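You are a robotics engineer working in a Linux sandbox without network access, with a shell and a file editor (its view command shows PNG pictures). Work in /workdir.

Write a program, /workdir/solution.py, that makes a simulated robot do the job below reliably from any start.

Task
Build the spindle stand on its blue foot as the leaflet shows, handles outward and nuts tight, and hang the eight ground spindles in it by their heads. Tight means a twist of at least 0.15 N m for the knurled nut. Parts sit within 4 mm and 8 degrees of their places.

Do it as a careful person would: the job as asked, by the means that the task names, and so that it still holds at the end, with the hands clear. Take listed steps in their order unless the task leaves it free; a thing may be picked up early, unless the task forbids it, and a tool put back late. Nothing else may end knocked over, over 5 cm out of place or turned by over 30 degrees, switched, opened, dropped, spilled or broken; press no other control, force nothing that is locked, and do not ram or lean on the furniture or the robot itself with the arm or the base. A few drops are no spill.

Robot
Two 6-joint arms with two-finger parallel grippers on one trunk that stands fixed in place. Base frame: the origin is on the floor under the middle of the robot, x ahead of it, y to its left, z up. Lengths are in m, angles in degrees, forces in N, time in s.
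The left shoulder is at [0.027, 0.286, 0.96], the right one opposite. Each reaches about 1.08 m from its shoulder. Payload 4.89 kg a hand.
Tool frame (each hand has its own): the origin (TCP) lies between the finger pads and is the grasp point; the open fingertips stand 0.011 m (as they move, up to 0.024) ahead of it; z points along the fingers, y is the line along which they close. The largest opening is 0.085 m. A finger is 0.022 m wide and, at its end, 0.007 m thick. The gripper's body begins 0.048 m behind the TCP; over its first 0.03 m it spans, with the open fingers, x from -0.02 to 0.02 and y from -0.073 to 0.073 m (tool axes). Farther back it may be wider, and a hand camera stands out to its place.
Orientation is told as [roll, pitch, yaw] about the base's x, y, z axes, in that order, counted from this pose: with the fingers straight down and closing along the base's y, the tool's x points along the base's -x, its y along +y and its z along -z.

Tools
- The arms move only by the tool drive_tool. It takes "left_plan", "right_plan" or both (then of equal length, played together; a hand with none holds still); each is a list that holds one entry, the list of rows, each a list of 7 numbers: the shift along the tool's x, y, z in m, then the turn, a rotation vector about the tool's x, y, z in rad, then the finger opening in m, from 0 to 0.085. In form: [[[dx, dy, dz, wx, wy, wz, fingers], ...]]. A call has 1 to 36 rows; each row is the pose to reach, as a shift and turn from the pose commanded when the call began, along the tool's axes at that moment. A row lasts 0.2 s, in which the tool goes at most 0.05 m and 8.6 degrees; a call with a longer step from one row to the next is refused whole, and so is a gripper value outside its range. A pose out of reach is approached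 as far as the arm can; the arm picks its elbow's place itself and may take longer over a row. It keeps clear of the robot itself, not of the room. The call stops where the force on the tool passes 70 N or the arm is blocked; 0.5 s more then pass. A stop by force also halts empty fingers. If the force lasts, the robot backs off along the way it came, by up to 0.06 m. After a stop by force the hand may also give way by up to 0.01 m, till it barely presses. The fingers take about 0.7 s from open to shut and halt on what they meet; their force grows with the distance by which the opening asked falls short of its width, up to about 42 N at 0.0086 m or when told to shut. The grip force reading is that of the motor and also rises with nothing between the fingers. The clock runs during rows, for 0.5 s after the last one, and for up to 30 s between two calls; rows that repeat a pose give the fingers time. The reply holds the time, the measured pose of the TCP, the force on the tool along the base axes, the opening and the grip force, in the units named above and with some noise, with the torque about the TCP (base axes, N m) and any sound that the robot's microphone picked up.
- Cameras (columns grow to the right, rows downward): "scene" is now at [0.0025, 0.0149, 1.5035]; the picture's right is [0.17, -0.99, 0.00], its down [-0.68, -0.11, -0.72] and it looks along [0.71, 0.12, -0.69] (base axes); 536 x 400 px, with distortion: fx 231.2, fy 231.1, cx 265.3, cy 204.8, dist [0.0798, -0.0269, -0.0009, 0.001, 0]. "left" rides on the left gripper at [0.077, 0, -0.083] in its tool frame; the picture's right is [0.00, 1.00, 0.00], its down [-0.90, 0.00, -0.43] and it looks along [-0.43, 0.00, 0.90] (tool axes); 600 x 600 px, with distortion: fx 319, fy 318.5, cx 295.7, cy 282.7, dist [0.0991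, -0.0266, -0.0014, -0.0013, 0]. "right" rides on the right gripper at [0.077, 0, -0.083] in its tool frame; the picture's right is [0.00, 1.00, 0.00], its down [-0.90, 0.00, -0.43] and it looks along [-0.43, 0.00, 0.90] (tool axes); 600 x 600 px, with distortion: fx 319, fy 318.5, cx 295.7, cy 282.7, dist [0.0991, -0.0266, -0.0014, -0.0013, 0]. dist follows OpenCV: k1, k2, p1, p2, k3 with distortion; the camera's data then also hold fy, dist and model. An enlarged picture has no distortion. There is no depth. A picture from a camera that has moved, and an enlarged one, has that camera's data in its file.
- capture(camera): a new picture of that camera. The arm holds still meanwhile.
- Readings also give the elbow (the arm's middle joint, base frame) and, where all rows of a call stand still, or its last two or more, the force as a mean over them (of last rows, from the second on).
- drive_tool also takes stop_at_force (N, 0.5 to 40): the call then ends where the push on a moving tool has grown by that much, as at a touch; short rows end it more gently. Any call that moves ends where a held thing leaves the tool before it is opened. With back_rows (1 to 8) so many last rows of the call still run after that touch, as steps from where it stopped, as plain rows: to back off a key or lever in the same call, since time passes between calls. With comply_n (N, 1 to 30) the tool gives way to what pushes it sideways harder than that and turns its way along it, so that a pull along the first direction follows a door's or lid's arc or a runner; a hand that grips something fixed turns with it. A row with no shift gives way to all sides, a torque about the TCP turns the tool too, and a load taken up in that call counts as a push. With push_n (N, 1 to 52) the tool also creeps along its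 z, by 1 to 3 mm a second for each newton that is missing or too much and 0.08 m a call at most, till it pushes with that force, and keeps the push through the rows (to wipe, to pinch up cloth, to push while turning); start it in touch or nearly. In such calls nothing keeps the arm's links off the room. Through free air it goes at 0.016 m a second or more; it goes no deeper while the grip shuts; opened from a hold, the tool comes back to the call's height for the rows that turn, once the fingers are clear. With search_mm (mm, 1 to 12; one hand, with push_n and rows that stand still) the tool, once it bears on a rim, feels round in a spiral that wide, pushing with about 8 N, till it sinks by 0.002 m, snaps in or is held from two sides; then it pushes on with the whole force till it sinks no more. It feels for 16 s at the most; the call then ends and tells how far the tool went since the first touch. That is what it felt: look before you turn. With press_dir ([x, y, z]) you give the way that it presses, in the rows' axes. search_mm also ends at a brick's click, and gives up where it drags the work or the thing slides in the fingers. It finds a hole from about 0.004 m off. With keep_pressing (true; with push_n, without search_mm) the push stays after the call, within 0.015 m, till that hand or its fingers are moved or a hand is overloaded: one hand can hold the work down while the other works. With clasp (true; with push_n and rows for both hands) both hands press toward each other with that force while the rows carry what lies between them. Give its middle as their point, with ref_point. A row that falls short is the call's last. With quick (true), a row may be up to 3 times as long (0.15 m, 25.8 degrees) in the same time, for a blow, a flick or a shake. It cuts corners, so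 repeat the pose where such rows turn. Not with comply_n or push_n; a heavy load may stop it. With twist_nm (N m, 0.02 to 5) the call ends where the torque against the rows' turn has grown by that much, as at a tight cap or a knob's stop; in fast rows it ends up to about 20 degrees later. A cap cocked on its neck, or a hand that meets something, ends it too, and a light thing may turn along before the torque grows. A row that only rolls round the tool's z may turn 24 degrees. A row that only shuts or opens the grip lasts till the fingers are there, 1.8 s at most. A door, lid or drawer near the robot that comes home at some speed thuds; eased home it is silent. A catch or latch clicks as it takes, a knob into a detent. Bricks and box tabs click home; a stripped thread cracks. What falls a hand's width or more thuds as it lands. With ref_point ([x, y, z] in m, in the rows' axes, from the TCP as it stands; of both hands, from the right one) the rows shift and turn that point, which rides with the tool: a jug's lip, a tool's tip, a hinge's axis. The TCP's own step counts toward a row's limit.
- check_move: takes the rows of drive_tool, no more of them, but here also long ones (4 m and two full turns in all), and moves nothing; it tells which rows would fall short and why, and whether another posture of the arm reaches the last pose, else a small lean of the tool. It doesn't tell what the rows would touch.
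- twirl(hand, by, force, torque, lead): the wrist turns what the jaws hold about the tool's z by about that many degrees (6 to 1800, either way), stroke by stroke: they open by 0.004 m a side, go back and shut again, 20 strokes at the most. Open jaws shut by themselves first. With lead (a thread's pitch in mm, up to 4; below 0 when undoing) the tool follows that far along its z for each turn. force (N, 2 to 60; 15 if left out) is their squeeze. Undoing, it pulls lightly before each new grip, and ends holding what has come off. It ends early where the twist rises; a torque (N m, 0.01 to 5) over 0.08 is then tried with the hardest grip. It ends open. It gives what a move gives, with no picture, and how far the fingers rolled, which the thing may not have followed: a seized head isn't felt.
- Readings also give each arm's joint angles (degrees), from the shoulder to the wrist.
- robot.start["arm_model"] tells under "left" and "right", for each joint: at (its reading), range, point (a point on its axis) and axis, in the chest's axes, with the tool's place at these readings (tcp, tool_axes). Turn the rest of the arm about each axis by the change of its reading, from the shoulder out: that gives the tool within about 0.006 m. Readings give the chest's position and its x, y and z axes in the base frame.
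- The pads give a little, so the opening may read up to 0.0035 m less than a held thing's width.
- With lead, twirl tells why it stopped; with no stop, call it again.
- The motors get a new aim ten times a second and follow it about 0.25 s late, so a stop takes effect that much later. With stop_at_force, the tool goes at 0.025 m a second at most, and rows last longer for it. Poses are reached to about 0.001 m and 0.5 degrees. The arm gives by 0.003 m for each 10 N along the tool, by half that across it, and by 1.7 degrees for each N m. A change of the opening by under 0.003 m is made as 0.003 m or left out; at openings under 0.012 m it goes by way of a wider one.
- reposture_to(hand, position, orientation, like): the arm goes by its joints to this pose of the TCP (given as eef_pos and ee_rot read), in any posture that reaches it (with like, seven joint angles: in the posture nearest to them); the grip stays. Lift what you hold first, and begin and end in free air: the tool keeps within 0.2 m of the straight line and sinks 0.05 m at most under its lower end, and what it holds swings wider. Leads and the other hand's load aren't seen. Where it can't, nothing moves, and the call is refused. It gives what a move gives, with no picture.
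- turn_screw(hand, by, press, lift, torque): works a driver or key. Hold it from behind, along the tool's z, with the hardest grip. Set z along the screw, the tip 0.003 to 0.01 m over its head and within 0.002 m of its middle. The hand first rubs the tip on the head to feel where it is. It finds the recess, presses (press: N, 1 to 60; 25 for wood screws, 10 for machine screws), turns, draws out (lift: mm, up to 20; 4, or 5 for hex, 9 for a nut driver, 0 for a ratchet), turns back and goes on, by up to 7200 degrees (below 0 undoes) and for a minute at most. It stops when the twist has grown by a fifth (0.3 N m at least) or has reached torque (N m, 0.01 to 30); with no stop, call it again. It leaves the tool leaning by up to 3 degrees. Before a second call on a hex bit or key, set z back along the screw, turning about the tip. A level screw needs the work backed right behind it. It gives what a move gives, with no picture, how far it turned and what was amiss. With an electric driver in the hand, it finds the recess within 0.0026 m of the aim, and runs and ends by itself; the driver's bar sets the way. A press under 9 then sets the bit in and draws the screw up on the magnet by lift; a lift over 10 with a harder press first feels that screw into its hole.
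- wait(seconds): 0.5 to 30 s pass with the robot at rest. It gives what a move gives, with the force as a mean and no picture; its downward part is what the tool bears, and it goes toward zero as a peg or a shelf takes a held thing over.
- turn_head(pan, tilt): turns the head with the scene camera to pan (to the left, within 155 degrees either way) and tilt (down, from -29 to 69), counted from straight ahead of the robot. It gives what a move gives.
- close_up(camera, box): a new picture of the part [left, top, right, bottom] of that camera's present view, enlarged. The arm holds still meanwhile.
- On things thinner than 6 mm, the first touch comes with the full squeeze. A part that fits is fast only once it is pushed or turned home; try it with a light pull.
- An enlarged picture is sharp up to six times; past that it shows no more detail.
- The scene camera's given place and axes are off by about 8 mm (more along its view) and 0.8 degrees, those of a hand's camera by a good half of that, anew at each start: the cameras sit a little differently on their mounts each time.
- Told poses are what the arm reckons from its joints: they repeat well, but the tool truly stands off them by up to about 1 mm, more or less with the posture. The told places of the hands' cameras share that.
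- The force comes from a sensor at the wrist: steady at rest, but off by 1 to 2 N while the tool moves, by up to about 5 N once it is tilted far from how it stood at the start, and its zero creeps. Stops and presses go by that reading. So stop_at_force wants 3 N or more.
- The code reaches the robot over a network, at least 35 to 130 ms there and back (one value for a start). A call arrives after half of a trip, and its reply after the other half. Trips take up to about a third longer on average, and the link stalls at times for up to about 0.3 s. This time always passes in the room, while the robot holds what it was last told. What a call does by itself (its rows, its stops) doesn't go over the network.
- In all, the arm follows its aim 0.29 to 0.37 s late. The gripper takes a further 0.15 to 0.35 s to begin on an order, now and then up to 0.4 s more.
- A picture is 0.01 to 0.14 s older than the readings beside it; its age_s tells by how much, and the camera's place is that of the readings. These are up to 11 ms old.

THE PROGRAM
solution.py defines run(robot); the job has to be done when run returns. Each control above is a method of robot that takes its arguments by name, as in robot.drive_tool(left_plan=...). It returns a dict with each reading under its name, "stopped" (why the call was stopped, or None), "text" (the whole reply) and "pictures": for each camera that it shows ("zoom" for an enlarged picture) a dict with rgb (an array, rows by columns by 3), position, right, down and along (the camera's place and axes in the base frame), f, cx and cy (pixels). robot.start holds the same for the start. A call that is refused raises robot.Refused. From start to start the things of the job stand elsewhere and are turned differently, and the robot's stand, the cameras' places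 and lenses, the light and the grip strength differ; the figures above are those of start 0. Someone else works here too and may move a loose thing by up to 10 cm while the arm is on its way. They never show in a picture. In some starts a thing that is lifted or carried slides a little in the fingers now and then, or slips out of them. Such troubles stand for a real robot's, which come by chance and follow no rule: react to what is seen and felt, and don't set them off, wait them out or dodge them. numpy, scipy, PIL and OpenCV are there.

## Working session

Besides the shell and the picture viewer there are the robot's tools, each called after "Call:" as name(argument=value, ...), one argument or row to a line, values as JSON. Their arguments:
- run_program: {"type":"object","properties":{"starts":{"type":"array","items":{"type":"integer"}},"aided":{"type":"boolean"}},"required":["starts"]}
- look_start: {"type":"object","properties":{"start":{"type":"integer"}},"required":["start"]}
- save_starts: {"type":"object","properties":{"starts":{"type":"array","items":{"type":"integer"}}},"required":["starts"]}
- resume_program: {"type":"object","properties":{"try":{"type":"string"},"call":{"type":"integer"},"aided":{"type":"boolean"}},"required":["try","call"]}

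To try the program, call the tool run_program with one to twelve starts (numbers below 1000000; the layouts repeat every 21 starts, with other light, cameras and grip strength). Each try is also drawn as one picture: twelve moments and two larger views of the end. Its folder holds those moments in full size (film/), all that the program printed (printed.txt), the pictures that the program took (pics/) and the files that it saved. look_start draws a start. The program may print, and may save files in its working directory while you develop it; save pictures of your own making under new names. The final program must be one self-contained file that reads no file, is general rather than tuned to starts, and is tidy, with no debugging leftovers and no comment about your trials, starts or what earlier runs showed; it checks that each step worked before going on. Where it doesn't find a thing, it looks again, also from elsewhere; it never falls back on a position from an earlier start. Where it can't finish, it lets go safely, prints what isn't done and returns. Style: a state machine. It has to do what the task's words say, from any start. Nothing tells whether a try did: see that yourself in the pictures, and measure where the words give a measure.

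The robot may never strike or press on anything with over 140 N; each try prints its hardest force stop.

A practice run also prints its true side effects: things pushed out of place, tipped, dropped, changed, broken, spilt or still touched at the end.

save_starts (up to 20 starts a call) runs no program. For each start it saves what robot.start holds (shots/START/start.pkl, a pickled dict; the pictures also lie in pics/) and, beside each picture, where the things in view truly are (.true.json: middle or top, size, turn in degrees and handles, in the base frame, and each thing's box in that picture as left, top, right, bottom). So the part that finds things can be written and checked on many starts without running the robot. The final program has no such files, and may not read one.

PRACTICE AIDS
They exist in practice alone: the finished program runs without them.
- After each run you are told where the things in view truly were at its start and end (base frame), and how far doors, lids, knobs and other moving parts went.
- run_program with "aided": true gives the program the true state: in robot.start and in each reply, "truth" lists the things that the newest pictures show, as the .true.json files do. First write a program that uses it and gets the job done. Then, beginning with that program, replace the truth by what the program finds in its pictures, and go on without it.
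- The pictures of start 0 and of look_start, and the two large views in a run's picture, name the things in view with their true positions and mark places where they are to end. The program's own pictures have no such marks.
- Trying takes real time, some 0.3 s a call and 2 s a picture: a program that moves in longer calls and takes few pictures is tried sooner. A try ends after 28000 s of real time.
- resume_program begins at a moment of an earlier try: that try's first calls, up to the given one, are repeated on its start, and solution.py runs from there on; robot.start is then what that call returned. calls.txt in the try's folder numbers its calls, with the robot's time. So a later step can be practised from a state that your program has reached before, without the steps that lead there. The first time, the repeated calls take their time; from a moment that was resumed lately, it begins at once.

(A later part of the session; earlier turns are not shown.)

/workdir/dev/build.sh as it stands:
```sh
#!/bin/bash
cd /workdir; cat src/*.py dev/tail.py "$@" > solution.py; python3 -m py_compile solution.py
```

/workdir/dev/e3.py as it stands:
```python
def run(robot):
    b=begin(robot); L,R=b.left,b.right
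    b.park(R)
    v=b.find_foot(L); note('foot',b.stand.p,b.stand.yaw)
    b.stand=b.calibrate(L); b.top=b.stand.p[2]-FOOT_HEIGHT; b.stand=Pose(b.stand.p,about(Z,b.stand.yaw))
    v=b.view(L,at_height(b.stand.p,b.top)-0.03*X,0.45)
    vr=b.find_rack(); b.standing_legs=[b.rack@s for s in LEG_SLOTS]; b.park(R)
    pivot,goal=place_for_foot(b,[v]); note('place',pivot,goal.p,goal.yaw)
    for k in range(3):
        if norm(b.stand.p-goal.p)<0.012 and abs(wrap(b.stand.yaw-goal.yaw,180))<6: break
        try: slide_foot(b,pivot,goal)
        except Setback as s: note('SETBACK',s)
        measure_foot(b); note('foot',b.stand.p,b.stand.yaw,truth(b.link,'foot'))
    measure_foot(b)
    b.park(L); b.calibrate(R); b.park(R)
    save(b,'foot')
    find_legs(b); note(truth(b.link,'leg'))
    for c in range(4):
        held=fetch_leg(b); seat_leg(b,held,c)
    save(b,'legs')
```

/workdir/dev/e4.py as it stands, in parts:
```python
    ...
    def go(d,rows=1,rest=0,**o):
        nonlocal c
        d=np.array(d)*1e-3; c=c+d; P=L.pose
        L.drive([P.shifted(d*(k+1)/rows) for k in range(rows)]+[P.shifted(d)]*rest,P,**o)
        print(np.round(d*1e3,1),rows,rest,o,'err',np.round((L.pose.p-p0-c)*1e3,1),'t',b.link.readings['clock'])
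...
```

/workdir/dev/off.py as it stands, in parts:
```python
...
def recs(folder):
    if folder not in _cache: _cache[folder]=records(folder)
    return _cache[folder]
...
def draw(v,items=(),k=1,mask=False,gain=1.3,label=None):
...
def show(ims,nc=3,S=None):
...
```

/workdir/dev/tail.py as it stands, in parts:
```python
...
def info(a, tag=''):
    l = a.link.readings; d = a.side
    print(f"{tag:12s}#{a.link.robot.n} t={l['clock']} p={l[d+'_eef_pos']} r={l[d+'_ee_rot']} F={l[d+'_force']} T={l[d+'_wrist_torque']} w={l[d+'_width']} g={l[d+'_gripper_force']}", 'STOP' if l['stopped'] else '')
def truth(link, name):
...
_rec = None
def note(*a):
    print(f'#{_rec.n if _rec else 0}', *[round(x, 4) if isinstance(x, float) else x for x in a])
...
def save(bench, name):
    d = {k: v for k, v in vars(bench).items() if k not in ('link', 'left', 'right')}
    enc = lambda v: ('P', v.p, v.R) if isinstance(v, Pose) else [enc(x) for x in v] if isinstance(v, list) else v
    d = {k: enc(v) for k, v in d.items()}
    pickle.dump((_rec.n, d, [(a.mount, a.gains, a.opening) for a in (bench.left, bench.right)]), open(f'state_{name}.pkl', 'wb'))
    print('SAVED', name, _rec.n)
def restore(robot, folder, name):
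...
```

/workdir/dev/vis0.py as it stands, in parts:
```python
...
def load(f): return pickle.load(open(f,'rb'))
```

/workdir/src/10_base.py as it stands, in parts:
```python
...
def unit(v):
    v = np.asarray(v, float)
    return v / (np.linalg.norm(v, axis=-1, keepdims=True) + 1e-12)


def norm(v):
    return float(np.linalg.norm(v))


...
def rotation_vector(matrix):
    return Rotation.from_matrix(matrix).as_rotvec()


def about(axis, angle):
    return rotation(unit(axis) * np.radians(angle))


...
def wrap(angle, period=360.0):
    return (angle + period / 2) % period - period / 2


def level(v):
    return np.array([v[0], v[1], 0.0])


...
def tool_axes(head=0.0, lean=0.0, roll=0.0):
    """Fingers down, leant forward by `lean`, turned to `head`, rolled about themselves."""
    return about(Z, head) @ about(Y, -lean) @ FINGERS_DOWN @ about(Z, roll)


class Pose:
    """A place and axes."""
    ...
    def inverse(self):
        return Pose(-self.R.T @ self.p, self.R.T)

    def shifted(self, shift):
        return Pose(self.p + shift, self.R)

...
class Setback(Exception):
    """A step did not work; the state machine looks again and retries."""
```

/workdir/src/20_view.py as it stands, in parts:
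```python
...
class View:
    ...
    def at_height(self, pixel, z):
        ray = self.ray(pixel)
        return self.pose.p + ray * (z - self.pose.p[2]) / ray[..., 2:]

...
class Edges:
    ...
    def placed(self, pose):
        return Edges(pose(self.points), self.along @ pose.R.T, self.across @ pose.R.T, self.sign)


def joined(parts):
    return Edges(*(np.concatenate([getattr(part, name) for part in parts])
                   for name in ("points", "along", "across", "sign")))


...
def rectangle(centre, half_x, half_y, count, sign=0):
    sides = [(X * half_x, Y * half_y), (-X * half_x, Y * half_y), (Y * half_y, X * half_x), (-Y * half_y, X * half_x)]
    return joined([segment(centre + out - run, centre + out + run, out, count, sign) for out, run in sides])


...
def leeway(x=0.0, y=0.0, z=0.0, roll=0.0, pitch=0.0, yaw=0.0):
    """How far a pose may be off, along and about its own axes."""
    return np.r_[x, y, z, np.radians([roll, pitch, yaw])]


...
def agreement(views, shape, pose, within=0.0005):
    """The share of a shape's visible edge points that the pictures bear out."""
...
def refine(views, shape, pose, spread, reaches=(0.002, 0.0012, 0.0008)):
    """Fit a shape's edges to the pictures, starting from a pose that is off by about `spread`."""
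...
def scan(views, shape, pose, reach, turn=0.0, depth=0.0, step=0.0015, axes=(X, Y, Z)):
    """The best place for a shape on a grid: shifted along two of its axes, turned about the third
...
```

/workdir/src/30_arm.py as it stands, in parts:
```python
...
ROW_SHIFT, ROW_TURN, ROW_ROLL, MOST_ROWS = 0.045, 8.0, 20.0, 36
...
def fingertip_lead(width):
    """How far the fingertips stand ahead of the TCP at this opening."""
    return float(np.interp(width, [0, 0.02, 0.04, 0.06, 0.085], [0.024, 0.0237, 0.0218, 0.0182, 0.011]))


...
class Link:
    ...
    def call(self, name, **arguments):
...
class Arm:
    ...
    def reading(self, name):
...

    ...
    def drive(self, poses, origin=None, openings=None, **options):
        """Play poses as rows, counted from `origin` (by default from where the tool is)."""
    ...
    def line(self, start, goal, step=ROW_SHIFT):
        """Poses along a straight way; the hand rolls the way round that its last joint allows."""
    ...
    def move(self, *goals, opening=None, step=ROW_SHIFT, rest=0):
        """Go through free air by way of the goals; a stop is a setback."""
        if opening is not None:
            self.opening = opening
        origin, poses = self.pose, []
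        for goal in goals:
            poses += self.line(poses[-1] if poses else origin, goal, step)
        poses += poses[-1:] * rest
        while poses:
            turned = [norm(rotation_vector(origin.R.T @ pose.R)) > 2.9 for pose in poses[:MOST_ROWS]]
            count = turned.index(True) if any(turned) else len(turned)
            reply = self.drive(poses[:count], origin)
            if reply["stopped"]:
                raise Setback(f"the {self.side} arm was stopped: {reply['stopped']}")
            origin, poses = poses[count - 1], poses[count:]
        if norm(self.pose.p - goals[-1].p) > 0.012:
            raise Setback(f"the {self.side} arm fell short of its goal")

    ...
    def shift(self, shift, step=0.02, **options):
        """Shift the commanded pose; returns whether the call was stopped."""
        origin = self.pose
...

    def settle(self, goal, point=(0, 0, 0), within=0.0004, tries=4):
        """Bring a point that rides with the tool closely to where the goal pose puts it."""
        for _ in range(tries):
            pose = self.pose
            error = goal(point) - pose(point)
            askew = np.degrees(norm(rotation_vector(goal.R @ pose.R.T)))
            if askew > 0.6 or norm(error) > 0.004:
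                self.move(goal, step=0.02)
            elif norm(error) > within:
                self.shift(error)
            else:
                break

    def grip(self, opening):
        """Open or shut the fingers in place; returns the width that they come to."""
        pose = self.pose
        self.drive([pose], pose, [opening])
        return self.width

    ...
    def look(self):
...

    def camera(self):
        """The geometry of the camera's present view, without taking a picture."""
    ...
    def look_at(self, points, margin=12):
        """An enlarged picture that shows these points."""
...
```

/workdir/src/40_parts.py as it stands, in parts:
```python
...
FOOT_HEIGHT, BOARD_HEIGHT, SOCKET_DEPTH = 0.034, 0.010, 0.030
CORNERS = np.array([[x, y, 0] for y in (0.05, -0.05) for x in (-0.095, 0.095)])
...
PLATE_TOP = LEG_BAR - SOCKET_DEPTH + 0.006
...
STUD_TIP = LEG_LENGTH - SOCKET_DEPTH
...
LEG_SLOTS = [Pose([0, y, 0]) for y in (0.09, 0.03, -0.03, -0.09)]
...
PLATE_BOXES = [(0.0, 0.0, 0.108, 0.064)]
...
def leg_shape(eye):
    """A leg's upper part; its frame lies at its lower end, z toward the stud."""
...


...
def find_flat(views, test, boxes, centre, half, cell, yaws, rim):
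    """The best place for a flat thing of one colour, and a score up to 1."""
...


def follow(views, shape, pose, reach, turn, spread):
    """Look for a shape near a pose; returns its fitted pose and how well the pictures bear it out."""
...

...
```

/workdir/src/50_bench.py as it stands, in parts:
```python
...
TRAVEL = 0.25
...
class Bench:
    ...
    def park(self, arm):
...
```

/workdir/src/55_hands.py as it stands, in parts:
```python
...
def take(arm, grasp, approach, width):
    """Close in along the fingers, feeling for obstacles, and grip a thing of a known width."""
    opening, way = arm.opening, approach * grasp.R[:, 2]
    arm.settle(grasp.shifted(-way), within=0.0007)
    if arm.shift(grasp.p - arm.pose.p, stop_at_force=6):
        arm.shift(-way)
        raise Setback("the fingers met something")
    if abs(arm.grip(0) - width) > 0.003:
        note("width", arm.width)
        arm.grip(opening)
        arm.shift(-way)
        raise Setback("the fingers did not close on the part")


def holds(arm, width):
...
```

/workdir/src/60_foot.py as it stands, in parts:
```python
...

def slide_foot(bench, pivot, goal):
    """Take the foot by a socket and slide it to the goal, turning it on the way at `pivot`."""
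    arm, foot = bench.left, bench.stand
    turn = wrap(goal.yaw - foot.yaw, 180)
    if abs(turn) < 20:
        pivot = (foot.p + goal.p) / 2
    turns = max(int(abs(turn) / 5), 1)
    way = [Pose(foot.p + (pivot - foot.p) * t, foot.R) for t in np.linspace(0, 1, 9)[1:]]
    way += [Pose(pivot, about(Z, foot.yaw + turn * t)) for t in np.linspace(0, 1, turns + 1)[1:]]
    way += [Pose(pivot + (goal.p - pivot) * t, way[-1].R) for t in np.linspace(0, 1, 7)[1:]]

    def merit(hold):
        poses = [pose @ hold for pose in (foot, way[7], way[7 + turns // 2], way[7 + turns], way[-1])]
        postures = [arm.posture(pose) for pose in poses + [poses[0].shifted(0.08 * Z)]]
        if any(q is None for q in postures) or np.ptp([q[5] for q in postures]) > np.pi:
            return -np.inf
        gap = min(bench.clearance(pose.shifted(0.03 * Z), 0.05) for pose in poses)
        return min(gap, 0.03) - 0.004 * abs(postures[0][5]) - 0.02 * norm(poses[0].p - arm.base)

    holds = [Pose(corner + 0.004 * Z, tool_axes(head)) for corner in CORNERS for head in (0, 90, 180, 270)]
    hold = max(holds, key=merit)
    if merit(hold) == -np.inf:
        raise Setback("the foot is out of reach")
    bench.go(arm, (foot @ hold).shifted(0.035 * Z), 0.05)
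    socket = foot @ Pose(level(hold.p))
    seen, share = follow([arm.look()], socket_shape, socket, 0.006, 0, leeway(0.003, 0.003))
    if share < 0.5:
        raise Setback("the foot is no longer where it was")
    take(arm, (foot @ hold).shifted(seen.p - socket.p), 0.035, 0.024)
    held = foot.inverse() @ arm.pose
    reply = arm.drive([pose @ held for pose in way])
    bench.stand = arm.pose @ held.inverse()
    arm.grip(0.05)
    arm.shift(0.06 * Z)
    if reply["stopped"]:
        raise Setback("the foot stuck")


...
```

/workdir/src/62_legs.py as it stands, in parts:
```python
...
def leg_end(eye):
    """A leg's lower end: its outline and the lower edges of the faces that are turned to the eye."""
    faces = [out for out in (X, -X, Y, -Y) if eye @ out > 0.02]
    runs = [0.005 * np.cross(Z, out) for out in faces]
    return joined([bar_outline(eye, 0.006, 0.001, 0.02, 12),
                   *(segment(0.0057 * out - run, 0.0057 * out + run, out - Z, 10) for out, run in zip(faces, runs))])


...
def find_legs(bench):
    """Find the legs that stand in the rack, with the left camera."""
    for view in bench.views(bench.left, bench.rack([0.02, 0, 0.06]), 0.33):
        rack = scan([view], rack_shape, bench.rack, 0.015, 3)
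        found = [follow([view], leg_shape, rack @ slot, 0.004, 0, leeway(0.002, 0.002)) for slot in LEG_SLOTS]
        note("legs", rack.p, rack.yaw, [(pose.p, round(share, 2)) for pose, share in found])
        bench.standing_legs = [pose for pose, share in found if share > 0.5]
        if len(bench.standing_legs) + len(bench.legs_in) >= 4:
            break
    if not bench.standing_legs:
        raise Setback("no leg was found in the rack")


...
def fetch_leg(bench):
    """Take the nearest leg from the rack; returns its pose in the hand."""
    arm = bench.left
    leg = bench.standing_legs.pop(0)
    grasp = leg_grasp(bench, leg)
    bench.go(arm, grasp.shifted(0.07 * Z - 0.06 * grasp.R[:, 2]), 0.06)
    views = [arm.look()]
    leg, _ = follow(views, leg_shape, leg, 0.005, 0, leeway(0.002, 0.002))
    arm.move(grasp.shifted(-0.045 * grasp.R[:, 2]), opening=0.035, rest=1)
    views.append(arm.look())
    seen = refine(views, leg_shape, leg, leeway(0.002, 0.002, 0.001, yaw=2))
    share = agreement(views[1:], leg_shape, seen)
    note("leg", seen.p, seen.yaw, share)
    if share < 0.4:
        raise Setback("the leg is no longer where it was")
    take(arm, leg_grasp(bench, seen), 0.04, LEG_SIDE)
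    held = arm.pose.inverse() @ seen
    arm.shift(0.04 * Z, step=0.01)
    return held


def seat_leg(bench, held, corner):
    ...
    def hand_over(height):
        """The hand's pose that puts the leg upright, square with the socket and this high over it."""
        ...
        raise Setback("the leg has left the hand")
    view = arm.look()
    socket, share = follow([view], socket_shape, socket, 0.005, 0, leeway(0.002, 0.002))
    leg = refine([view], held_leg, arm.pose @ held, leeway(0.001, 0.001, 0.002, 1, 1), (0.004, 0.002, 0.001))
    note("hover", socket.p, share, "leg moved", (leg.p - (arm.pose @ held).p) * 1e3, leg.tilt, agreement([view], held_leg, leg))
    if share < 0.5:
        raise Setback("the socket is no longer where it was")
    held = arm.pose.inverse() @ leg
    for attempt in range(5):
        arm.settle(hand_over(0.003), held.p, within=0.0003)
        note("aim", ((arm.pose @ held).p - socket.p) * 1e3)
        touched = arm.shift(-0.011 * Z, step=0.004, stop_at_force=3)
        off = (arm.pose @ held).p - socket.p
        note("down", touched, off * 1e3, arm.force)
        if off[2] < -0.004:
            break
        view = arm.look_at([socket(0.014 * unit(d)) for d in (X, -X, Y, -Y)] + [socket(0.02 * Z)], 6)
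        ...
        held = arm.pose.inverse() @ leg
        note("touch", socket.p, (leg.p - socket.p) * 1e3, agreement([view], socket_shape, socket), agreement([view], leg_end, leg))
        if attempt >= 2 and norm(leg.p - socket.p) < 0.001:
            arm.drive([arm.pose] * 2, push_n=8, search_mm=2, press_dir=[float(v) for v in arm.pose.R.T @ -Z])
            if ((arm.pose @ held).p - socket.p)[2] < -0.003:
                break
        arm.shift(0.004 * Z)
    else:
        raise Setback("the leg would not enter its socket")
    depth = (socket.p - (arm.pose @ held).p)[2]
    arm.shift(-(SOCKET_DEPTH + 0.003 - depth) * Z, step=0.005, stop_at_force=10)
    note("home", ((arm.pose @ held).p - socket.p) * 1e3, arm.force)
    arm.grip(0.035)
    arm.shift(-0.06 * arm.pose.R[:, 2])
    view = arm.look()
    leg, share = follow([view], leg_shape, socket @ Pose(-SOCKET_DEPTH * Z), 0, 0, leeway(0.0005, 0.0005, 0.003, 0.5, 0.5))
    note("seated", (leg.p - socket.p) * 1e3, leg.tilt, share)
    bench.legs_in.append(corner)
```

```bash
cd /workdir && python3 - <<'EOF'
s=open('src/30_arm.py').read()
a=s.index('    def settle('); b=s.index('    def grip(')
s=s[:a]+'''    def settle(self, goal, point=(0, 0, 0), within=0.0006, along=Z, tries=4):
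        """Bring a point that rides with the tool to where the goal puts it, closely across `along`."""
        for _ in range(tries):
            pose = self.pose
            error = goal(point) - pose(point)
            across = error - (error @ along) * along
            if np.degrees(norm(rotation_vector(goal.R @ pose.R.T))) > 0.6 or norm(error) > 0.002:
                self.move(goal, step=0.02)
            elif norm(across) > within:
                self.shift(0.7 * across)
            else:
                break

    def play(self, poses, **options):
        """Play any number of poses as rows; returns why they were stopped, or None."""
        origin = self.pose
        while poses:
            turned = [norm(rotation_vector(origin.R.T @ pose.R)) > 2.9 for pose in poses[:MOST_ROWS]]
            count = turned.index(True) if any(turned) else len(turned)
            stopped = self.drive(poses[:count], origin, **options)["stopped"]
            if stopped:
                return stopped
            origin, poses = poses[count - 1], poses[count:]
        return None

    def feel(self, push, radius):
        """Press down and feel round for a hole."""
        down = [float(v) for v in self.pose.R.T @ -Z]
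        self.drive([self.pose] * 2, push_n=push, search_mm=1000 * radius, press_dir=down)

'''+s[b:]
a=s.index('        origin, poses = self.pose, []'); b=s.index('        if norm(self.pose.p - goals[-1].p) > 0.012')
s=s[:a]+'''        poses = []
        for goal in goals:
            poses += self.line(poses[-1] if poses else self.pose, goal, step)
        stopped = self.play(poses + poses[-1:] * rest)
        if stopped:
            raise Setback(f"the {self.side} arm was stopped: {stopped}")
'''+s[b:]
open('src/30_arm.py','w').write(s)

s=open('src/55_hands.py').read()
s=s.replace("arm.settle(grasp.shifted(-way), within=0.0007)","arm.settle(grasp.shifted(-way), along=grasp.R[:, 2])")
open('src/55_hands.py','w').write(s)

s=open('src/60_foot.py').read()
a=s.index('def slide_foot'); b=s.index('    def merit(hold)')
s=s[:a]+'''def slide_foot(bench, pivot, goal):
    """Take the foot by a socket and walk it to the goal, turning it on the way at `pivot`.

    The fingers cannot twist it against its friction outright, so it is kept gliding to and fro
    along the line from the socket to its middle, which takes no twist.
    """
    arm, foot = bench.left, bench.stand
    turn = wrap(goal.yaw - foot.yaw, 180)
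    if abs(turn) < 20:
        pivot = (foot.p + goal.p) / 2
    stations = [(foot.p, 0.0), (pivot, 0.0), (pivot, turn), (goal.p, turn)]
    way = []
    for (p, a), (q, b) in zip(stations, stations[1:]):
        steps = int(np.ceil(max(norm(q - p) / 0.007, abs(b - a) / 4, 1)))
        way += [Pose(p + (q - p) * t, about(Z, foot.yaw + a + (b - a) * t)) for t in np.arange(1, steps + 1) / steps]

'''+s[b:]
s=s.replace("for pose in (foot, way[7], way[7 + turns // 2], way[7 + turns], way[-1])]","for pose in [foot] + way[::-max(len(way) // 5, 1)]]")
s=s.replace('''    reply = arm.drive([pose @ held for pose in way])
''','''    strokes = [pose @ Pose(0.011 * (-1) ** k * unit(level(held.p))) for k, pose in enumerate(way)] + way[-1:]
    stopped = arm.play([pose @ held for pose in strokes for _ in range(2)])
    note("slid", arm.width, arm.reading("wrist_torque"))
''').replace('if reply["stopped"]:','if stopped:')
open('src/60_foot.py','w').write(s)

s=open('src/62_legs.py').read()
s=s.replace("out - Z, 10)","out - Z, 10, -1)")
s=s.replace('''        rack = scan([view], rack_shape, bench.rack, 0.015, 3)
        found = [follow([view], leg_shape, rack @ slot, 0.004, 0, leeway(0.002, 0.002)) for slot in LEG_SLOTS]
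''','''        rack, _ = follow([view], rack_shape, bench.rack, 0.018, 3, leeway(0.002, 0.002, yaw=1))
        found = [(rack @ slot, agreement([view], leg_shape, rack @ slot, 0.001)) for slot in LEG_SLOTS]
''')
a=s.index('    bench.go(arm, grasp.shifted(0.07'); b=s.index('    note("leg", seen.p')
s=s[:a]+'''    bench.go(arm, grasp.shifted(-0.045 * grasp.R[:, 2]), 0.035)
    seen, share = follow([arm.look()], leg_shape, leg, 0, 0, leeway(0.0005, 0.001))
'''+s[b:]
a=s.index('    for attempt in range(5):'); b=s.index('    else:\n        raise Setback("the leg would not')
s=s[:a]+'''    for attempt in range(6):
        arm.settle(hand_over(0.003), held.p, within=0.0003)
        note("aim", ((arm.pose @ held).p - socket.p) * 1e3)
        touched = arm.shift(-0.013 * Z, step=0.004, stop_at_force=3)
        note("down", touched, ((arm.pose @ held).p - socket.p) * 1e3, arm.force)
        if not touched:
            break
        view = arm.look_at([socket(0.014 * d) for d in (X, -X, Y, -Y)] + [socket(0.02 * Z)], 6)
        socket = refine([view], socket_shape, socket, leeway(0.0005, 0.0005))
        leg = Pose(at_height((arm.pose @ held).p, socket.p[2]), (arm.pose @ held).R)
        leg = scan([view], leg_end, leg, 0.009, step=0.0005)
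        leg = refine([view], leg_end, leg, leeway(0.001, 0.001), (0.0008, 0.0005))
        held = arm.pose.inverse() @ leg
        note("touch", socket.p, (leg.p - socket.p) * 1e3, agreement([view], socket_shape, socket), agreement([view], leg_end, leg))
        if norm(leg.p - socket.p) < 0.001:
            arm.feel(8, 0.002)
            if ((arm.pose @ held).p - socket.p)[2] < -0.003:
                break
        arm.shift(0.004 * Z)
'''+s[b:]
open('src/62_legs.py','w').write(s)
EOF
cat > src/64_plate.py <<'EOF'


# ---------------------------------------------------------------- step 3: the plate

PLATE_THICKNESS, PLATE_RAILS = 0.006, 0.032


def stand_shape(eye):
    """The foot with its legs."""
    feet = [Pose(corner - SOCKET_DEPTH * Z) for corner in CORNERS]
    return joined([*(rectangle(corner, 0.012, 0.012, 5) for corner in CORNERS),
                   *(leg_shape(foot.inverse()(eye)).placed(foot) for foot in feet)])


def find_plate(bench):
    """The pose of the plate on its rails, with y pointing away from the robot."""
    target = at_height(bench.stand([-0.33, 0.12, 0]), bench.top + PLATE_RAILS + PLATE_THICKNESS)
    for view in bench.views(bench.left, target, 0.36):
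        plate, score = find_flat([view], is_yellow, PLATE_BOXES, target, 0.3, 0.004, np.arange(-180, 0, 3), 0.016)
        plate = scan([view], plate_shape, plate, 0.009, 3, 0.009)
        plate, share = follow([view], plate_shape, plate, 0, 0, leeway(0.002, 0.002, 0.003, 1, 1, 1))
        note("plate", score, plate.p, plate.yaw, plate.tilt, share)
        if score > 0.5 and share > 0.6:
            return plate
    raise Setback("the plate was not found")


def fetch_plate(bench):
    """Pinch the plate's near edge from a slant, and let it tip up into the fingers as they rise."""
    arm, plate = bench.left, find_plate(bench)
    slant, bite = np.radians(35), 0.02
    gap = (PLATE_THICKNESS + bite * np.sin(slant)) / np.cos(slant)
    opening = gap + 0.007
    edge = plate @ Pose([0, -0.064, -PLATE_THICKNESS])
    axes = tool_axes(90, 90 - np.degrees(slant), 90)
    forward, upward = axes[:, 2], np.cross(X, axes[:, 2])
    grasp = Pose((bite - fingertip_lead(opening)) * forward + (opening / 2 - 0.0015) * upward, axes)
    before = grasp.shifted([0, -0.041, 0.028])
    bench.go(arm, edge @ before, opening)
    view = arm.look()
    seen, share = follow([view], plate_shape, plate, 0, 0, leeway(0.001, 0.001, 0.001, yaw=0.5))
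    note("plate close", seen.p, seen.yaw, share)
    if share < 0.5:
        raise Setback("the plate is no longer where it was")
    edge = seen @ Pose([0, -0.064, -PLATE_THICKNESS])
    if arm.play([edge @ grasp.shifted([0, -0.0175, 0.009]), edge @ grasp], stop_at_force=7):
        arm.move(edge @ before)
        raise Setback("the fingers met something")
    width = arm.grip(0)
    note("pinched", width, gap, arm.force, arm.reading("wrist_torque"))
    pivot, way = edge([0, 0.119, 0]), []
    for t in np.arange(1, 11) / 10:
        lifted = edge.turned(-edge.R[:, 0] * np.radians(22) * t, pivot)
        left = slant * (1 - t)
        gap = (PLATE_THICKNESS + bite * np.sin(left)) / np.cos(left)
        axes = tool_axes(90, 90 - np.degrees(left), 90)
        way.append(lifted @ Pose((bite - fingertip_lead(gap)) * axes[:, 2] + gap / 2 * np.cross(X, axes[:, 2]), axes))
    arm.play(way)
    note("tipped", arm.width, arm.force, arm.reading("wrist_torque"))
    held = way[-1].inverse() @ lifted @ Pose([0, 0.064, PLATE_THICKNESS])
    arm.shift(0.05 * Z, step=0.01)
    note("lifted", arm.width, arm.force, arm.reading("wrist_torque"))
    return held


def seat_plate(bench, held):
    """Lower the plate over the four studs, guided by the right camera."""
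    arm, eye = bench.left, bench.right
    middle = bench.stand(PLATE_TOP * Z)
    views = [bench.view(eye, middle, 0.3, lean=20, turn=turn) for turn in (-10, 35)]
    stand, share = follow(views, stand_shape, bench.stand, 0.006, 1, leeway(0.002, 0.002, 0.001, yaw=1))
    note("stand by right", stand.p, stand.yaw, share)
    if share < 0.5:
        raise Setback("the stand is no longer where it was")
    over = stand @ Pose((STUD_TIP + PLATE_THICKNESS + 0.008) * Z)
    arm.move(Pose(at_height(arm.pose.p, over.p[2] + 0.1), arm.pose.R), (over @ held.inverse()).shifted(0.06 * Z),
             over @ held.inverse(), step=0.025)
    for attempt in range(6):
        if not holds(arm, PLATE_THICKNESS):
            raise Setback("the plate has left the hand")
        view = eye.look()
        plate = scan([view], plate_shape, arm.pose @ held, 0.012, 4, 0.005)
        plate, share = follow([view], plate_shape, plate, 0, 0, leeway(0.002, 0.002, 0.003, 2, 2, 2))
        held = arm.pose.inverse() @ plate
        miss = max(norm(level(plate(corner) - over(corner))) for corner in CORNERS)
        note("plate in hand", (plate.p - over.p) * 1e3, plate.yaw - over.yaw, plate.tilt, share, miss)
        if miss > 0.001 or plate.tilt > 0.7:
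            arm.settle(over @ held.inverse(), held.p, within=0.0004)
            continue
        arm.shift(-0.041 * Z, step=0.005, stop_at_force=8)
        note("lowered", ((arm.pose @ held).p - stand.p) * 1e3, arm.force, arm.reading("wrist_torque"))
        if (arm.pose @ held).p[2] < stand.p[2] + STUD_TIP - 0.008:
            break
        arm.move(over @ held.inverse(), step=0.01)
    else:
        raise Setback("the plate would not go over the studs")
    arm.grip(0.03)
    arm.shift(-0.05 * arm.pose.R[:, 2])
    plate, share = follow([eye.look()], plate_shape, stand @ Pose(PLATE_TOP * Z), 0, 0, leeway(0.002, 0.002, 0.003, 2, 2, 2))
    note("plate seated", (plate.p - stand.p) * 1e3, plate.tilt, share)
    bench.plate_on = True
    arm.move(Pose(at_height(arm.pose.p, bench.top + TRAVEL), arm.pose.R))
    bench.park(eye)
EOF
cat >> dev/e3.py <<'EOF'
    held=fetch_plate(b); seat_plate(b,held)
    save(b,'plate')
EOF
dev/build.sh dev/e3.py
```

```text
(no output)
```

Call:
run_program(
  starts=[1],
  aided=true,
)

```text
start 1: the program crashed; ended at 271 s after 129 calls; force stops 0; side effects: none; picture: runs/010_start1/film.png
truly, at the start (base frame, m): stand foot middle [0.782, 0.113, 0.757], turned 154.0 degrees; hole plate middle [0.846, 0.438, 0.775], turned -86.0 degrees; lifting handle middle [0.637, 0.563, 0.754], turned -140.0 degrees; lifting handle middle [0.714, 0.402, 0.754], turned -82.0 degrees; stand leg middle [0.715, -0.09, 0.83], turned -90.0 degrees; stand leg middle [0.715, -0.15, 0.83], turned -90.0 degrees; stand leg middle [0.715, -0.21, 0.83], turned -90.0 degrees; stand leg middle [0.715, -0.27, 0.83], turned -90.0 degrees; ground spindle middle [0.835, -0.068, 0.772], turned -90.0 degrees; ground spindle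 middle [0.835, -0.1, 0.772], turned -90.0 degrees; ground spindle middle [0.835, -0.132, 0.772], turned -90.0 degrees; ground spindle middle [0.835, -0.164, 0.772], turned -90.0 degrees; ground spindle middle [0.835, -0.196, 0.772], turned -90.0 degrees; ground spindle middle [0.835, -0.228, 0.772], turned -90.0 degrees; ground spindle middle [0.835, -0.26, 0.772], turned -90.0 degrees; ground spindle middle [0.835, -0.292, 0.772], turned -90.0 degrees
truly, at the end (base frame, m): stand foot middle [0.699, 0.126, 0.757], turned 90.0 degrees; hole plate middle [0.851, 0.438, 0.775], turned -86.0 degrees; lifting handle middle [0.637, 0.563, 0.754], turned -140.0 degrees; lifting handle middle [0.716, 0.402, 0.754], turned -82.0 degrees; stand leg middle [0.75, 0.221, 0.824], turned -90.0 degrees; stand leg middle [0.749, 0.031, 0.824], turned -90.0 degrees; stand leg middle [0.649, 0.221, 0.824], turned -90.0 degrees; stand leg middle [0.649, 0.031, 0.824], turned -90.0 degrees; ground spindle middle [0.835, -0.068, 0.772], turned -90.0 degrees; ground spindle middle [0.835, -0.1, 0.772], turned -90.0 degrees; ground spindle middle [0.835, -0.132, 0.772], turned -90.0 degrees; ground spindle middle [0.835, -0.164, 0.772], turned -90.0 degrees; ground spindle middle [0.835, -0.196, 0.772], turned -90.0 degrees; ground spindle middle [0.835, -0.228, 0.772], turned -90.0 degrees; ground spindle middle [0.835, -0.26, 0.772], turned -90.0 degrees; ground spindle middle [0.835, -0.292, 0.772], turned -90.0 degrees
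1, 0.83], -90.0, 0), ([0.715, -0.27, 0.83], -90.0, 0)]
#50 leg [ 0.7163 -0.0904  0.7495] -0.2256 0.8704
#59 hover [0.7514 0.2214 0.7735] 0.9844 leg moved [ 0.6456 -0.7862  1.0287] 0.1795 0.8261
#60 aim [-0.0805 -0.1143  3.1276]
#61 down True [ 0.2841  0.4866 -6.5517] [ 0.1  1.2 -2.9]
#62 touch [0.7516 0.2217 0.7735] [ 0.291   0.178  -0.0002] 0.625 1.0
   [63 drive_tool] the left tool went since the first touch: [0.0001, 0.0003, -0.0002]
#64 home [  0.6629   0.1906 -22.652 ] [-0.3 -1.  -1. ]
#67 seated [ -0.0173  -0.0761 -29.7928] 0.2303 0.9444
#69 leg [ 0.716  -0.1505  0.7495] -0.2256 0.9259
#75 hover [0.7505 0.0314 0.7735] 0.9688 leg moved [-0.0157  0.4009 -1.1425] 0.1517 0.875
#79 aim [-0.4098 -0.1511  2.4757]
#80 down True [-0.2092  0.4567 -2.6241] [-1.1  0.7 -2.2]
#81 touch [0.7507 0.0319 0.7735] [ 0.1636 -0.2486  0.0019] 0.6562 1.0
   [82 drive_tool] the left tool went since the first touch: [-0.0003, 0.0005, -0.0001]
#83 home [  0.6236  -0.3269 -28.8969] [ 3.4 -2.2 12.9]
#86 seated [  0.0289  -0.2853 -29.2234] 0.1488 0.8333
#88 leg [ 0.7158 -0.2105  0.7495] -0.2256 0.9074
#97 hover [0.6508 0.2212 0.7735] 0.9062 leg moved [ 0.5099 -0.5292  0.9108] 0.4563 1.0
#101 aim [-0.0863 -0.5722  3.3524]
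#102 down True [-0.0168  0.1294 -0.6585] [-1.1  1.  -2.3]
#103 touch [0.651  0.2214 0.7735] [ 0.1161 -0.118  -0.0001] 0.6094 1.0
   [104 drive_tool] the left tool went since the first touch: [-0.0004, 0.0001, -0.0002]
#105 home [  0.8053  -0.1177 -28.5767] [ 0.8 -0.2 14.5]
#108 seated [ -0.0131  -0.2389 -29.966 ] 0.2251 0.7778
#110 leg [ 0.7156 -0.2704  0.7495] -0.2256 0.7778
#117 hover [0.6507 0.0307 0.7735] 0.9844 leg moved [0.6424 0.5501 0.7325] 0.4555 0.9783
#118 aim [-0.0601  0.1256  2.8307]
#119 down False [ 0.1399  0.2256 -9.8693] [-0.9  0.5 -1.8]
#120 home [  0.2705   0.0351 -29.5584] [-2.   1.4  7.1]
#123 seated [  0.0092   0.023  -29.5944] 0.057 0.8333
SAVED legs 123
#125 plate 0.9121 [0.8476 0.4376 0.7777] -86.1793 0.0623 0.6023
#127 plate close [0.8486 0.438  0.7776] -86.2858 0.9195
Traceback (most recent call last):
  File "solution.py", line 1388, in run
    held=fetch_plate(b); seat_plate(b,held)
  File "solution.py", line 1243, in fetch_plate
    raise Setback("the fingers met something")
<run_path>.Setback: the fingers met something
```

```bash
cd /workdir && head -c 1300 runs/010_start1/printed.txt; python3 - <<'EOF'
exec(open('/workdir/dev/off.py').read())
f='010_start1'
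n,d,arms=pickle.load(open(f'/workdir/runs/{f}/state_foot.pkl','rb')); M=arms[0][0]
ims=[draw(view(f,n,M),gain=1.3,label=n) for n in (125,127)]
show(ims,2,600)
for k,name,kw,r in recs(f):
    if 125<k<130 and name=='drive_tool': print(k,r['left_eef_pos'],r['left_ee_rot'],r['left_force'],r['left_wrist_torque'],r['left_width'],len(kw['left_plan'][0]),np.round(np.array(kw['left_plan'][0])[-2:,:3]*1e3,2).tolist(),r['stopped'])
EOF
```

```text
#3 foot [0.7848 0.1111 0.774 ] -26.3449
#15 calibrated left 6 [-0.2297  0.221   1.1317] [0.4023 0.1212 0.0368] [0.7834 0.1128 0.7735] -26.259 0.0003
#19 rack [ 0.6994 -0.1832  0.7495] 0.0 0.6323
#20 place [0.6994 0.1248 0.7735] [0.6994 0.1248 0.7735] -90.0
#26 slid 0.024 [-0.04 -0.17  0.07]
#30 foot [0.7016 0.1264 0.7735] -90.3661 [([0.7, 0.127, 0.757], 90.0, 0)]
#45 calibrated right 6 [0.8581 4.3949 9.0563] [-0.5975 -0.0429 -0.4056] [0.6997 0.1273 0.7724] -90.2499 0.0004
SAVED foot 46
#48 legs [ 0.7159 -0.1809  0.7495] -0.2256 [(array([ 0.7163, -0.0909,  0.7495]), np.float64(0.93)), (array([ 0.716 , -0.1509,  0.7495]), np.float64(0.91)), (array([ 0.7158, -0.2109,  0.7495]), np.float64(0.89)), (array([ 0.7156, -0.2709,  0.7495]), np.float64(0.98))]
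#48 [([0.715, -0.09, 0.83], -90.0, 0), ([0.715, -0.15, 0.83], -90.0, 0), ([0.715, -0.21, 0.83], -90.0, 0), ([0.715, -0.27, 0.83], -90.0, 0)]
#50 leg [ 0.7163 -0.0904  0.7495] -0.2256 0.8704
#59 hover [0.7514 0.2214 0.7735] 0.9844 leg moved [ 0.6456 -0.7862  1.0287] 0.1795 0.8261
#60 aim [-0.0805 -0.1143  3.1276]
#61 down True [ 0.2841  0.4866 -6.5517] [ 0.1  1.2 -2.9]
#62 touch [0.7516 0.2217 0.7735] [ 0.291   0.178  -0.0002] 0.625 1.0
   [63 drive_tool] the left tool went since the first touch: [0.0001, 0.0003, -0.0002]
#64 home [  0.126 [0.7476, 0.4309, 0.812] [55.1, 0.1, -86.1] [-1.5, 0.1, -1.9] [0.0, -0.36, 0.01] 0.0285 19 [[78.32, -21.19, 190.15], [78.25, -21.11, 234.59]] None
128 [0.7828, 0.4341, 0.789] [55.1, 0.0, -86.6] [-1.0, 0.2, 0.3] [-0.05, -0.42, -0.05] 0.028 2 [[0.46, -1.87, 31.37], [0.38, 0.78, 50.87]] stopped in row 2 (left hand): the force on the tool changed by as much as was asked; the commanded pose now lies on the row's line, as far along as the tool got
129 [0.7488, 0.4321, 0.8095] [55.0, 0.0, -86.0] [-1.2, 1.1, -2.4] [-0.06, -0.43, -0.08] 0.028 1 [[-0.53, -1.12, -40.91]] None
```

View /workdir/pics/m.png

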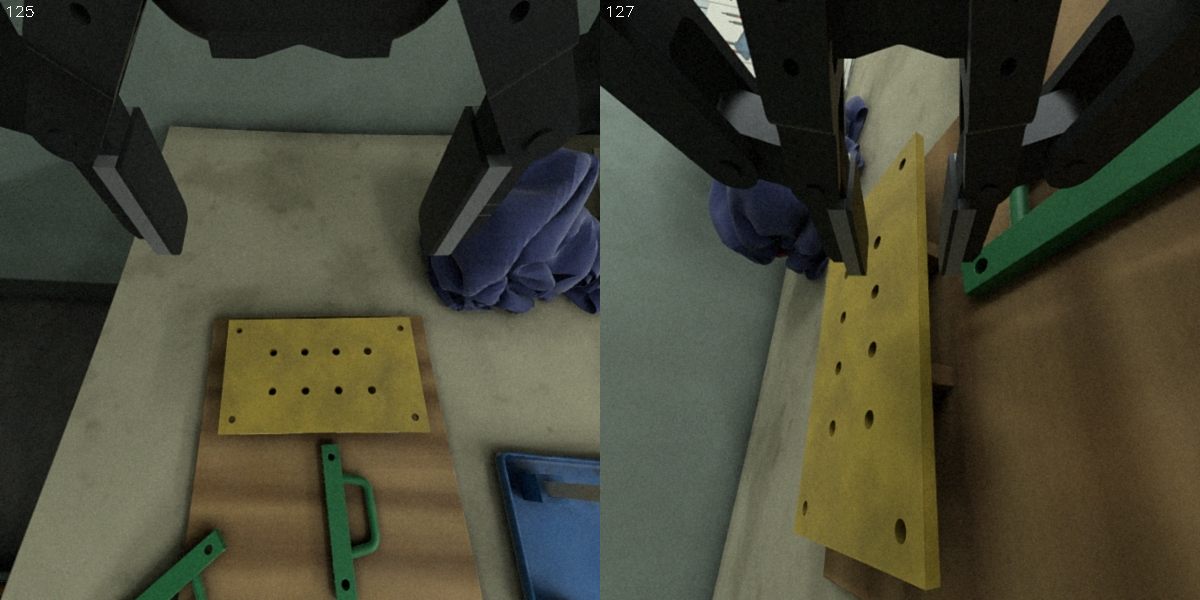

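```bash
cd /workdir && cat > dev/e4.py <<'EOF'
def run(robot):
    b=restore(robot,'010_start1','legs'); _rec.n=127; L=b.left; L.opening=0.0283
    P=L.pose; A=np.array([0.7719,0.433,0.7927]); B=np.array([0.7894,0.434,0.7837])
    for p in [A-[0.005,0,-0.004],A]+[A+(B-A)*t for t in (0.2,0.4,0.6,0.8,1.0)]:
        L.move(Pose(p,P.R),step=0.005); b.link.call('wait',seconds=0.5); info(L,str(p)); L.look()
EOF
dev/build.sh dev/e4.py
```

```text
(no output)
```

Call:
resume_program(
  try="010_start1",
  call=127,
  aided=true,
)

```text
start 1: the program ran to its end; ended at 282 s after 21 calls; force stops 0; side effects: rack plate is still touched; rack handle is still touched; picture: runs/011_start1/film.png
truly, at the start (base frame, m): stand foot middle [0.782, 0.113, 0.757], turned 154.0 degrees; hole plate middle [0.846, 0.438, 0.775], turned -86.0 degrees; lifting handle middle [0.637, 0.563, 0.754], turned -140.0 degrees; lifting handle middle [0.714, 0.402, 0.754], turned -82.0 degrees; stand leg middle [0.715, -0.09, 0.83], turned -90.0 degrees; stand leg middle [0.715, -0.15, 0.83], turned -90.0 degrees; stand leg middle [0.715, -0.21, 0.83], turned -90.0 degrees; stand leg middle [0.715, -0.27, 0.83], turned -90.0 degrees; ground spindle middle [0.835, -0.068, 0.772], turned -90.0 degrees; ground spindle middle [0.835, -0.1, 0.772], turned -90.0 degrees; ground spindle middle [0.835, -0.132, 0.772], turned -90.0 degrees; ground spindle middle [0.835, -0.164, 0.772], turned -90.0 degrees; ground spindle middle [0.835, -0.196, 0.772], turned -90.0 degrees; ground spindle middle [0.835, -0.228, 0.772], turned -90.0 degrees; ground spindle middle [0.835, -0.26, 0.772], turned -90.0 degrees; ground spindle middle [0.835, -0.292, 0.772], turned -90.0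 degrees
truly, at the end (base frame, m): stand foot middle [0.699, 0.126, 0.757], turned 90.0 degrees; hole plate middle [0.854, 0.439, 0.775], turned -86.0 degrees; lifting handle middle [0.637, 0.563, 0.754], turned -140.0 degrees; lifting handle middle [0.728, 0.403, 0.755], turned -83.0 degrees; stand leg middle [0.75, 0.221, 0.824], turned -90.0 degrees; stand leg middle [0.749, 0.031, 0.824], turned -90.0 degrees; stand leg middle [0.649, 0.221, 0.824], turned -90.0 degrees; stand leg middle [0.649, 0.031, 0.824], turned -90.0 degrees; ground spindle middle [0.835, -0.068, 0.772], turned -90.0 degrees; ground spindle middle [0.835, -0.1, 0.772], turned -90.0 degrees; ground spindle middle [0.835, -0.132, 0.772], turned -90.0 degrees; ground spindle middle [0.835, -0.164, 0.772], turned -90.0 degrees; ground spindle middle [0.835, -0.196, 0.772], turned -90.0 degrees; ground spindle middle [0.835, -0.228, 0.772], turned -90.0 degrees; ground spindle middle [0.835, -0.26, 0.772], turned -90.0 degrees; ground spindle middle [0.835, -0.292, 0.772], turned -90.0 degrees
[0.7669 0.433  0.7967]#129 t=270.0 p=[0.7668, 0.4336, 0.7972] r=[55.0, 0.1, -86.1] F=[-1.9, 0.6, -1.5] T=[-0.05, -0.34, -0.05] w=0.028 g=0.1 
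[0.7719 0.433  0.7927]#132 t=272.2 p=[0.7712, 0.4323, 0.7929] r=[55.0, 0.1, -86.1] F=[-1.4, 1.1, -1.8] T=[-0.08, -0.37, -0.09] w=0.028 g=0.1 
[0.7754 0.4332 0.7909]#135 t=274.1 p=[0.7758, 0.4334, 0.791] r=[55.0, 0.1, -86.1] F=[-2.2, 0.7, -1.9] T=[-0.03, -0.42, -0.06] w=0.028 g=0.1 
[0.7789 0.4334 0.7891]#138 t=276.0 p=[0.7786, 0.434, 0.7894] r=[55.0, 0.1, -86.1] F=[-1.5, 0.6, 0.0] T=[-0.02, -0.39, -0.04] w=0.028 g=0.1 
[0.7824 0.4336 0.7873]#141 t=278.0 p=[0.782, 0.4332, 0.7877] r=[55.5, 0.1, -86.1] F=[-3.4, 0.6, 2.3] T=[-0.07, -0.4, -0.06] w=0.0285 g=0.0 
[0.7859 0.4338 0.7855]#144 t=279.9 p=[0.7861, 0.4332, 0.7861] r=[55.0, 0.0, -86.1] F=[-3.7, 0.2, 2.6] T=[-0.09, -0.37, -0.06] w=0.0288 g=0.1 
[0.7894 0.434  0.7837]#147 t=281.8 p=[0.7895, 0.4342, 0.7856] r=[55.0, -0.1, -86.2] F=[-3.7, -1.2, 6.4] T=[-0.1, -0.29, -0.04] w=0.0285 g=0.1
```

```bash
cd /workdir && python3 - <<'EOF'
exec(open('/workdir/dev/off.py').read())
n,d,arms=pickle.load(open(f'/workdir/runs/010_start1/state_foot.pkl','rb')); M=arms[0][0]
f='011_start1'
ims=[]
for n in (133,139,142,148):
    v=view(f,n,M); lead=fingertip_lead(v.width)
    pts=v.tool(np.array([[x,s*(v.width/2+t),lead] for x in (-0.011,0.011) for s in (-1,1) for t in (0,0.007)]))
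    im=draw(v,[pts],k=3,gain=2.5)[300:1100,700:1500]
    ims.append(np.ascontiguousarray(np.rot90(im,-1)))
show(ims,2,650)
EOF
```

```text
(no output)
```

View /workdir/pics/m.png

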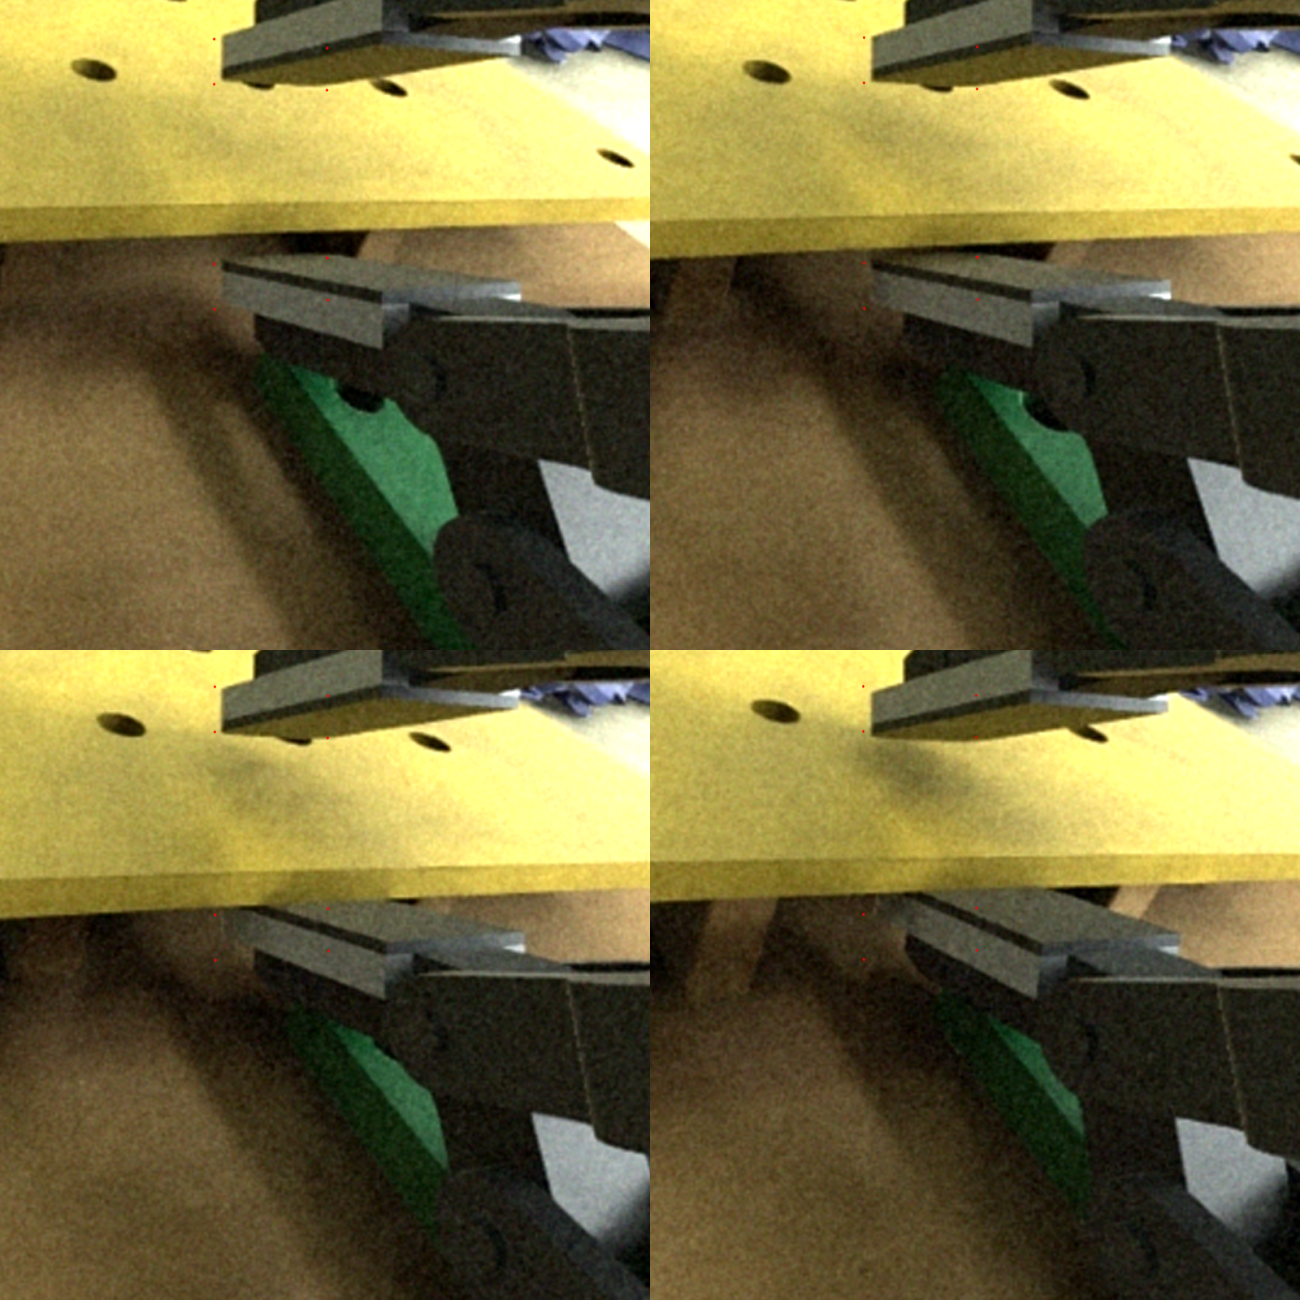

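```bash
cd /workdir && python3 - <<'EOF'
s=open('src/64_plate.py').read()
s=s.replace("slant, bite = np.radians(35), 0.02","slant, bite = np.radians(45), 0.018")
s=s.replace("before = grasp.shifted([0, -0.041, 0.028])","before = grasp.shifted([0, -0.034, 0.032])")
s=s.replace("grasp.shifted([0, -0.0175, 0.009])","grasp.shifted([0, -0.014, 0.01])")
s=s.replace("np.radians(22) * t","np.radians(25) * t")
s=s.replace('''    note("pinched"''','''    arm.look()
    note("pinched"''').replace('''    note("tipped"''','''    arm.look()
    note("tipped"''').replace('''    note("lifted"''','''    arm.look()
    note("lifted"''')
open('src/64_plate.py','w').write(s)
EOF
cat > dev/e4.py <<'EOF'
def run(robot):
    b=restore(robot,'010_start1','legs')
    held=fetch_plate(b); seat_plate(b,held)
    save(b,'plate')
EOF
dev/build.sh dev/e4.py
```

```text
(no output)
```

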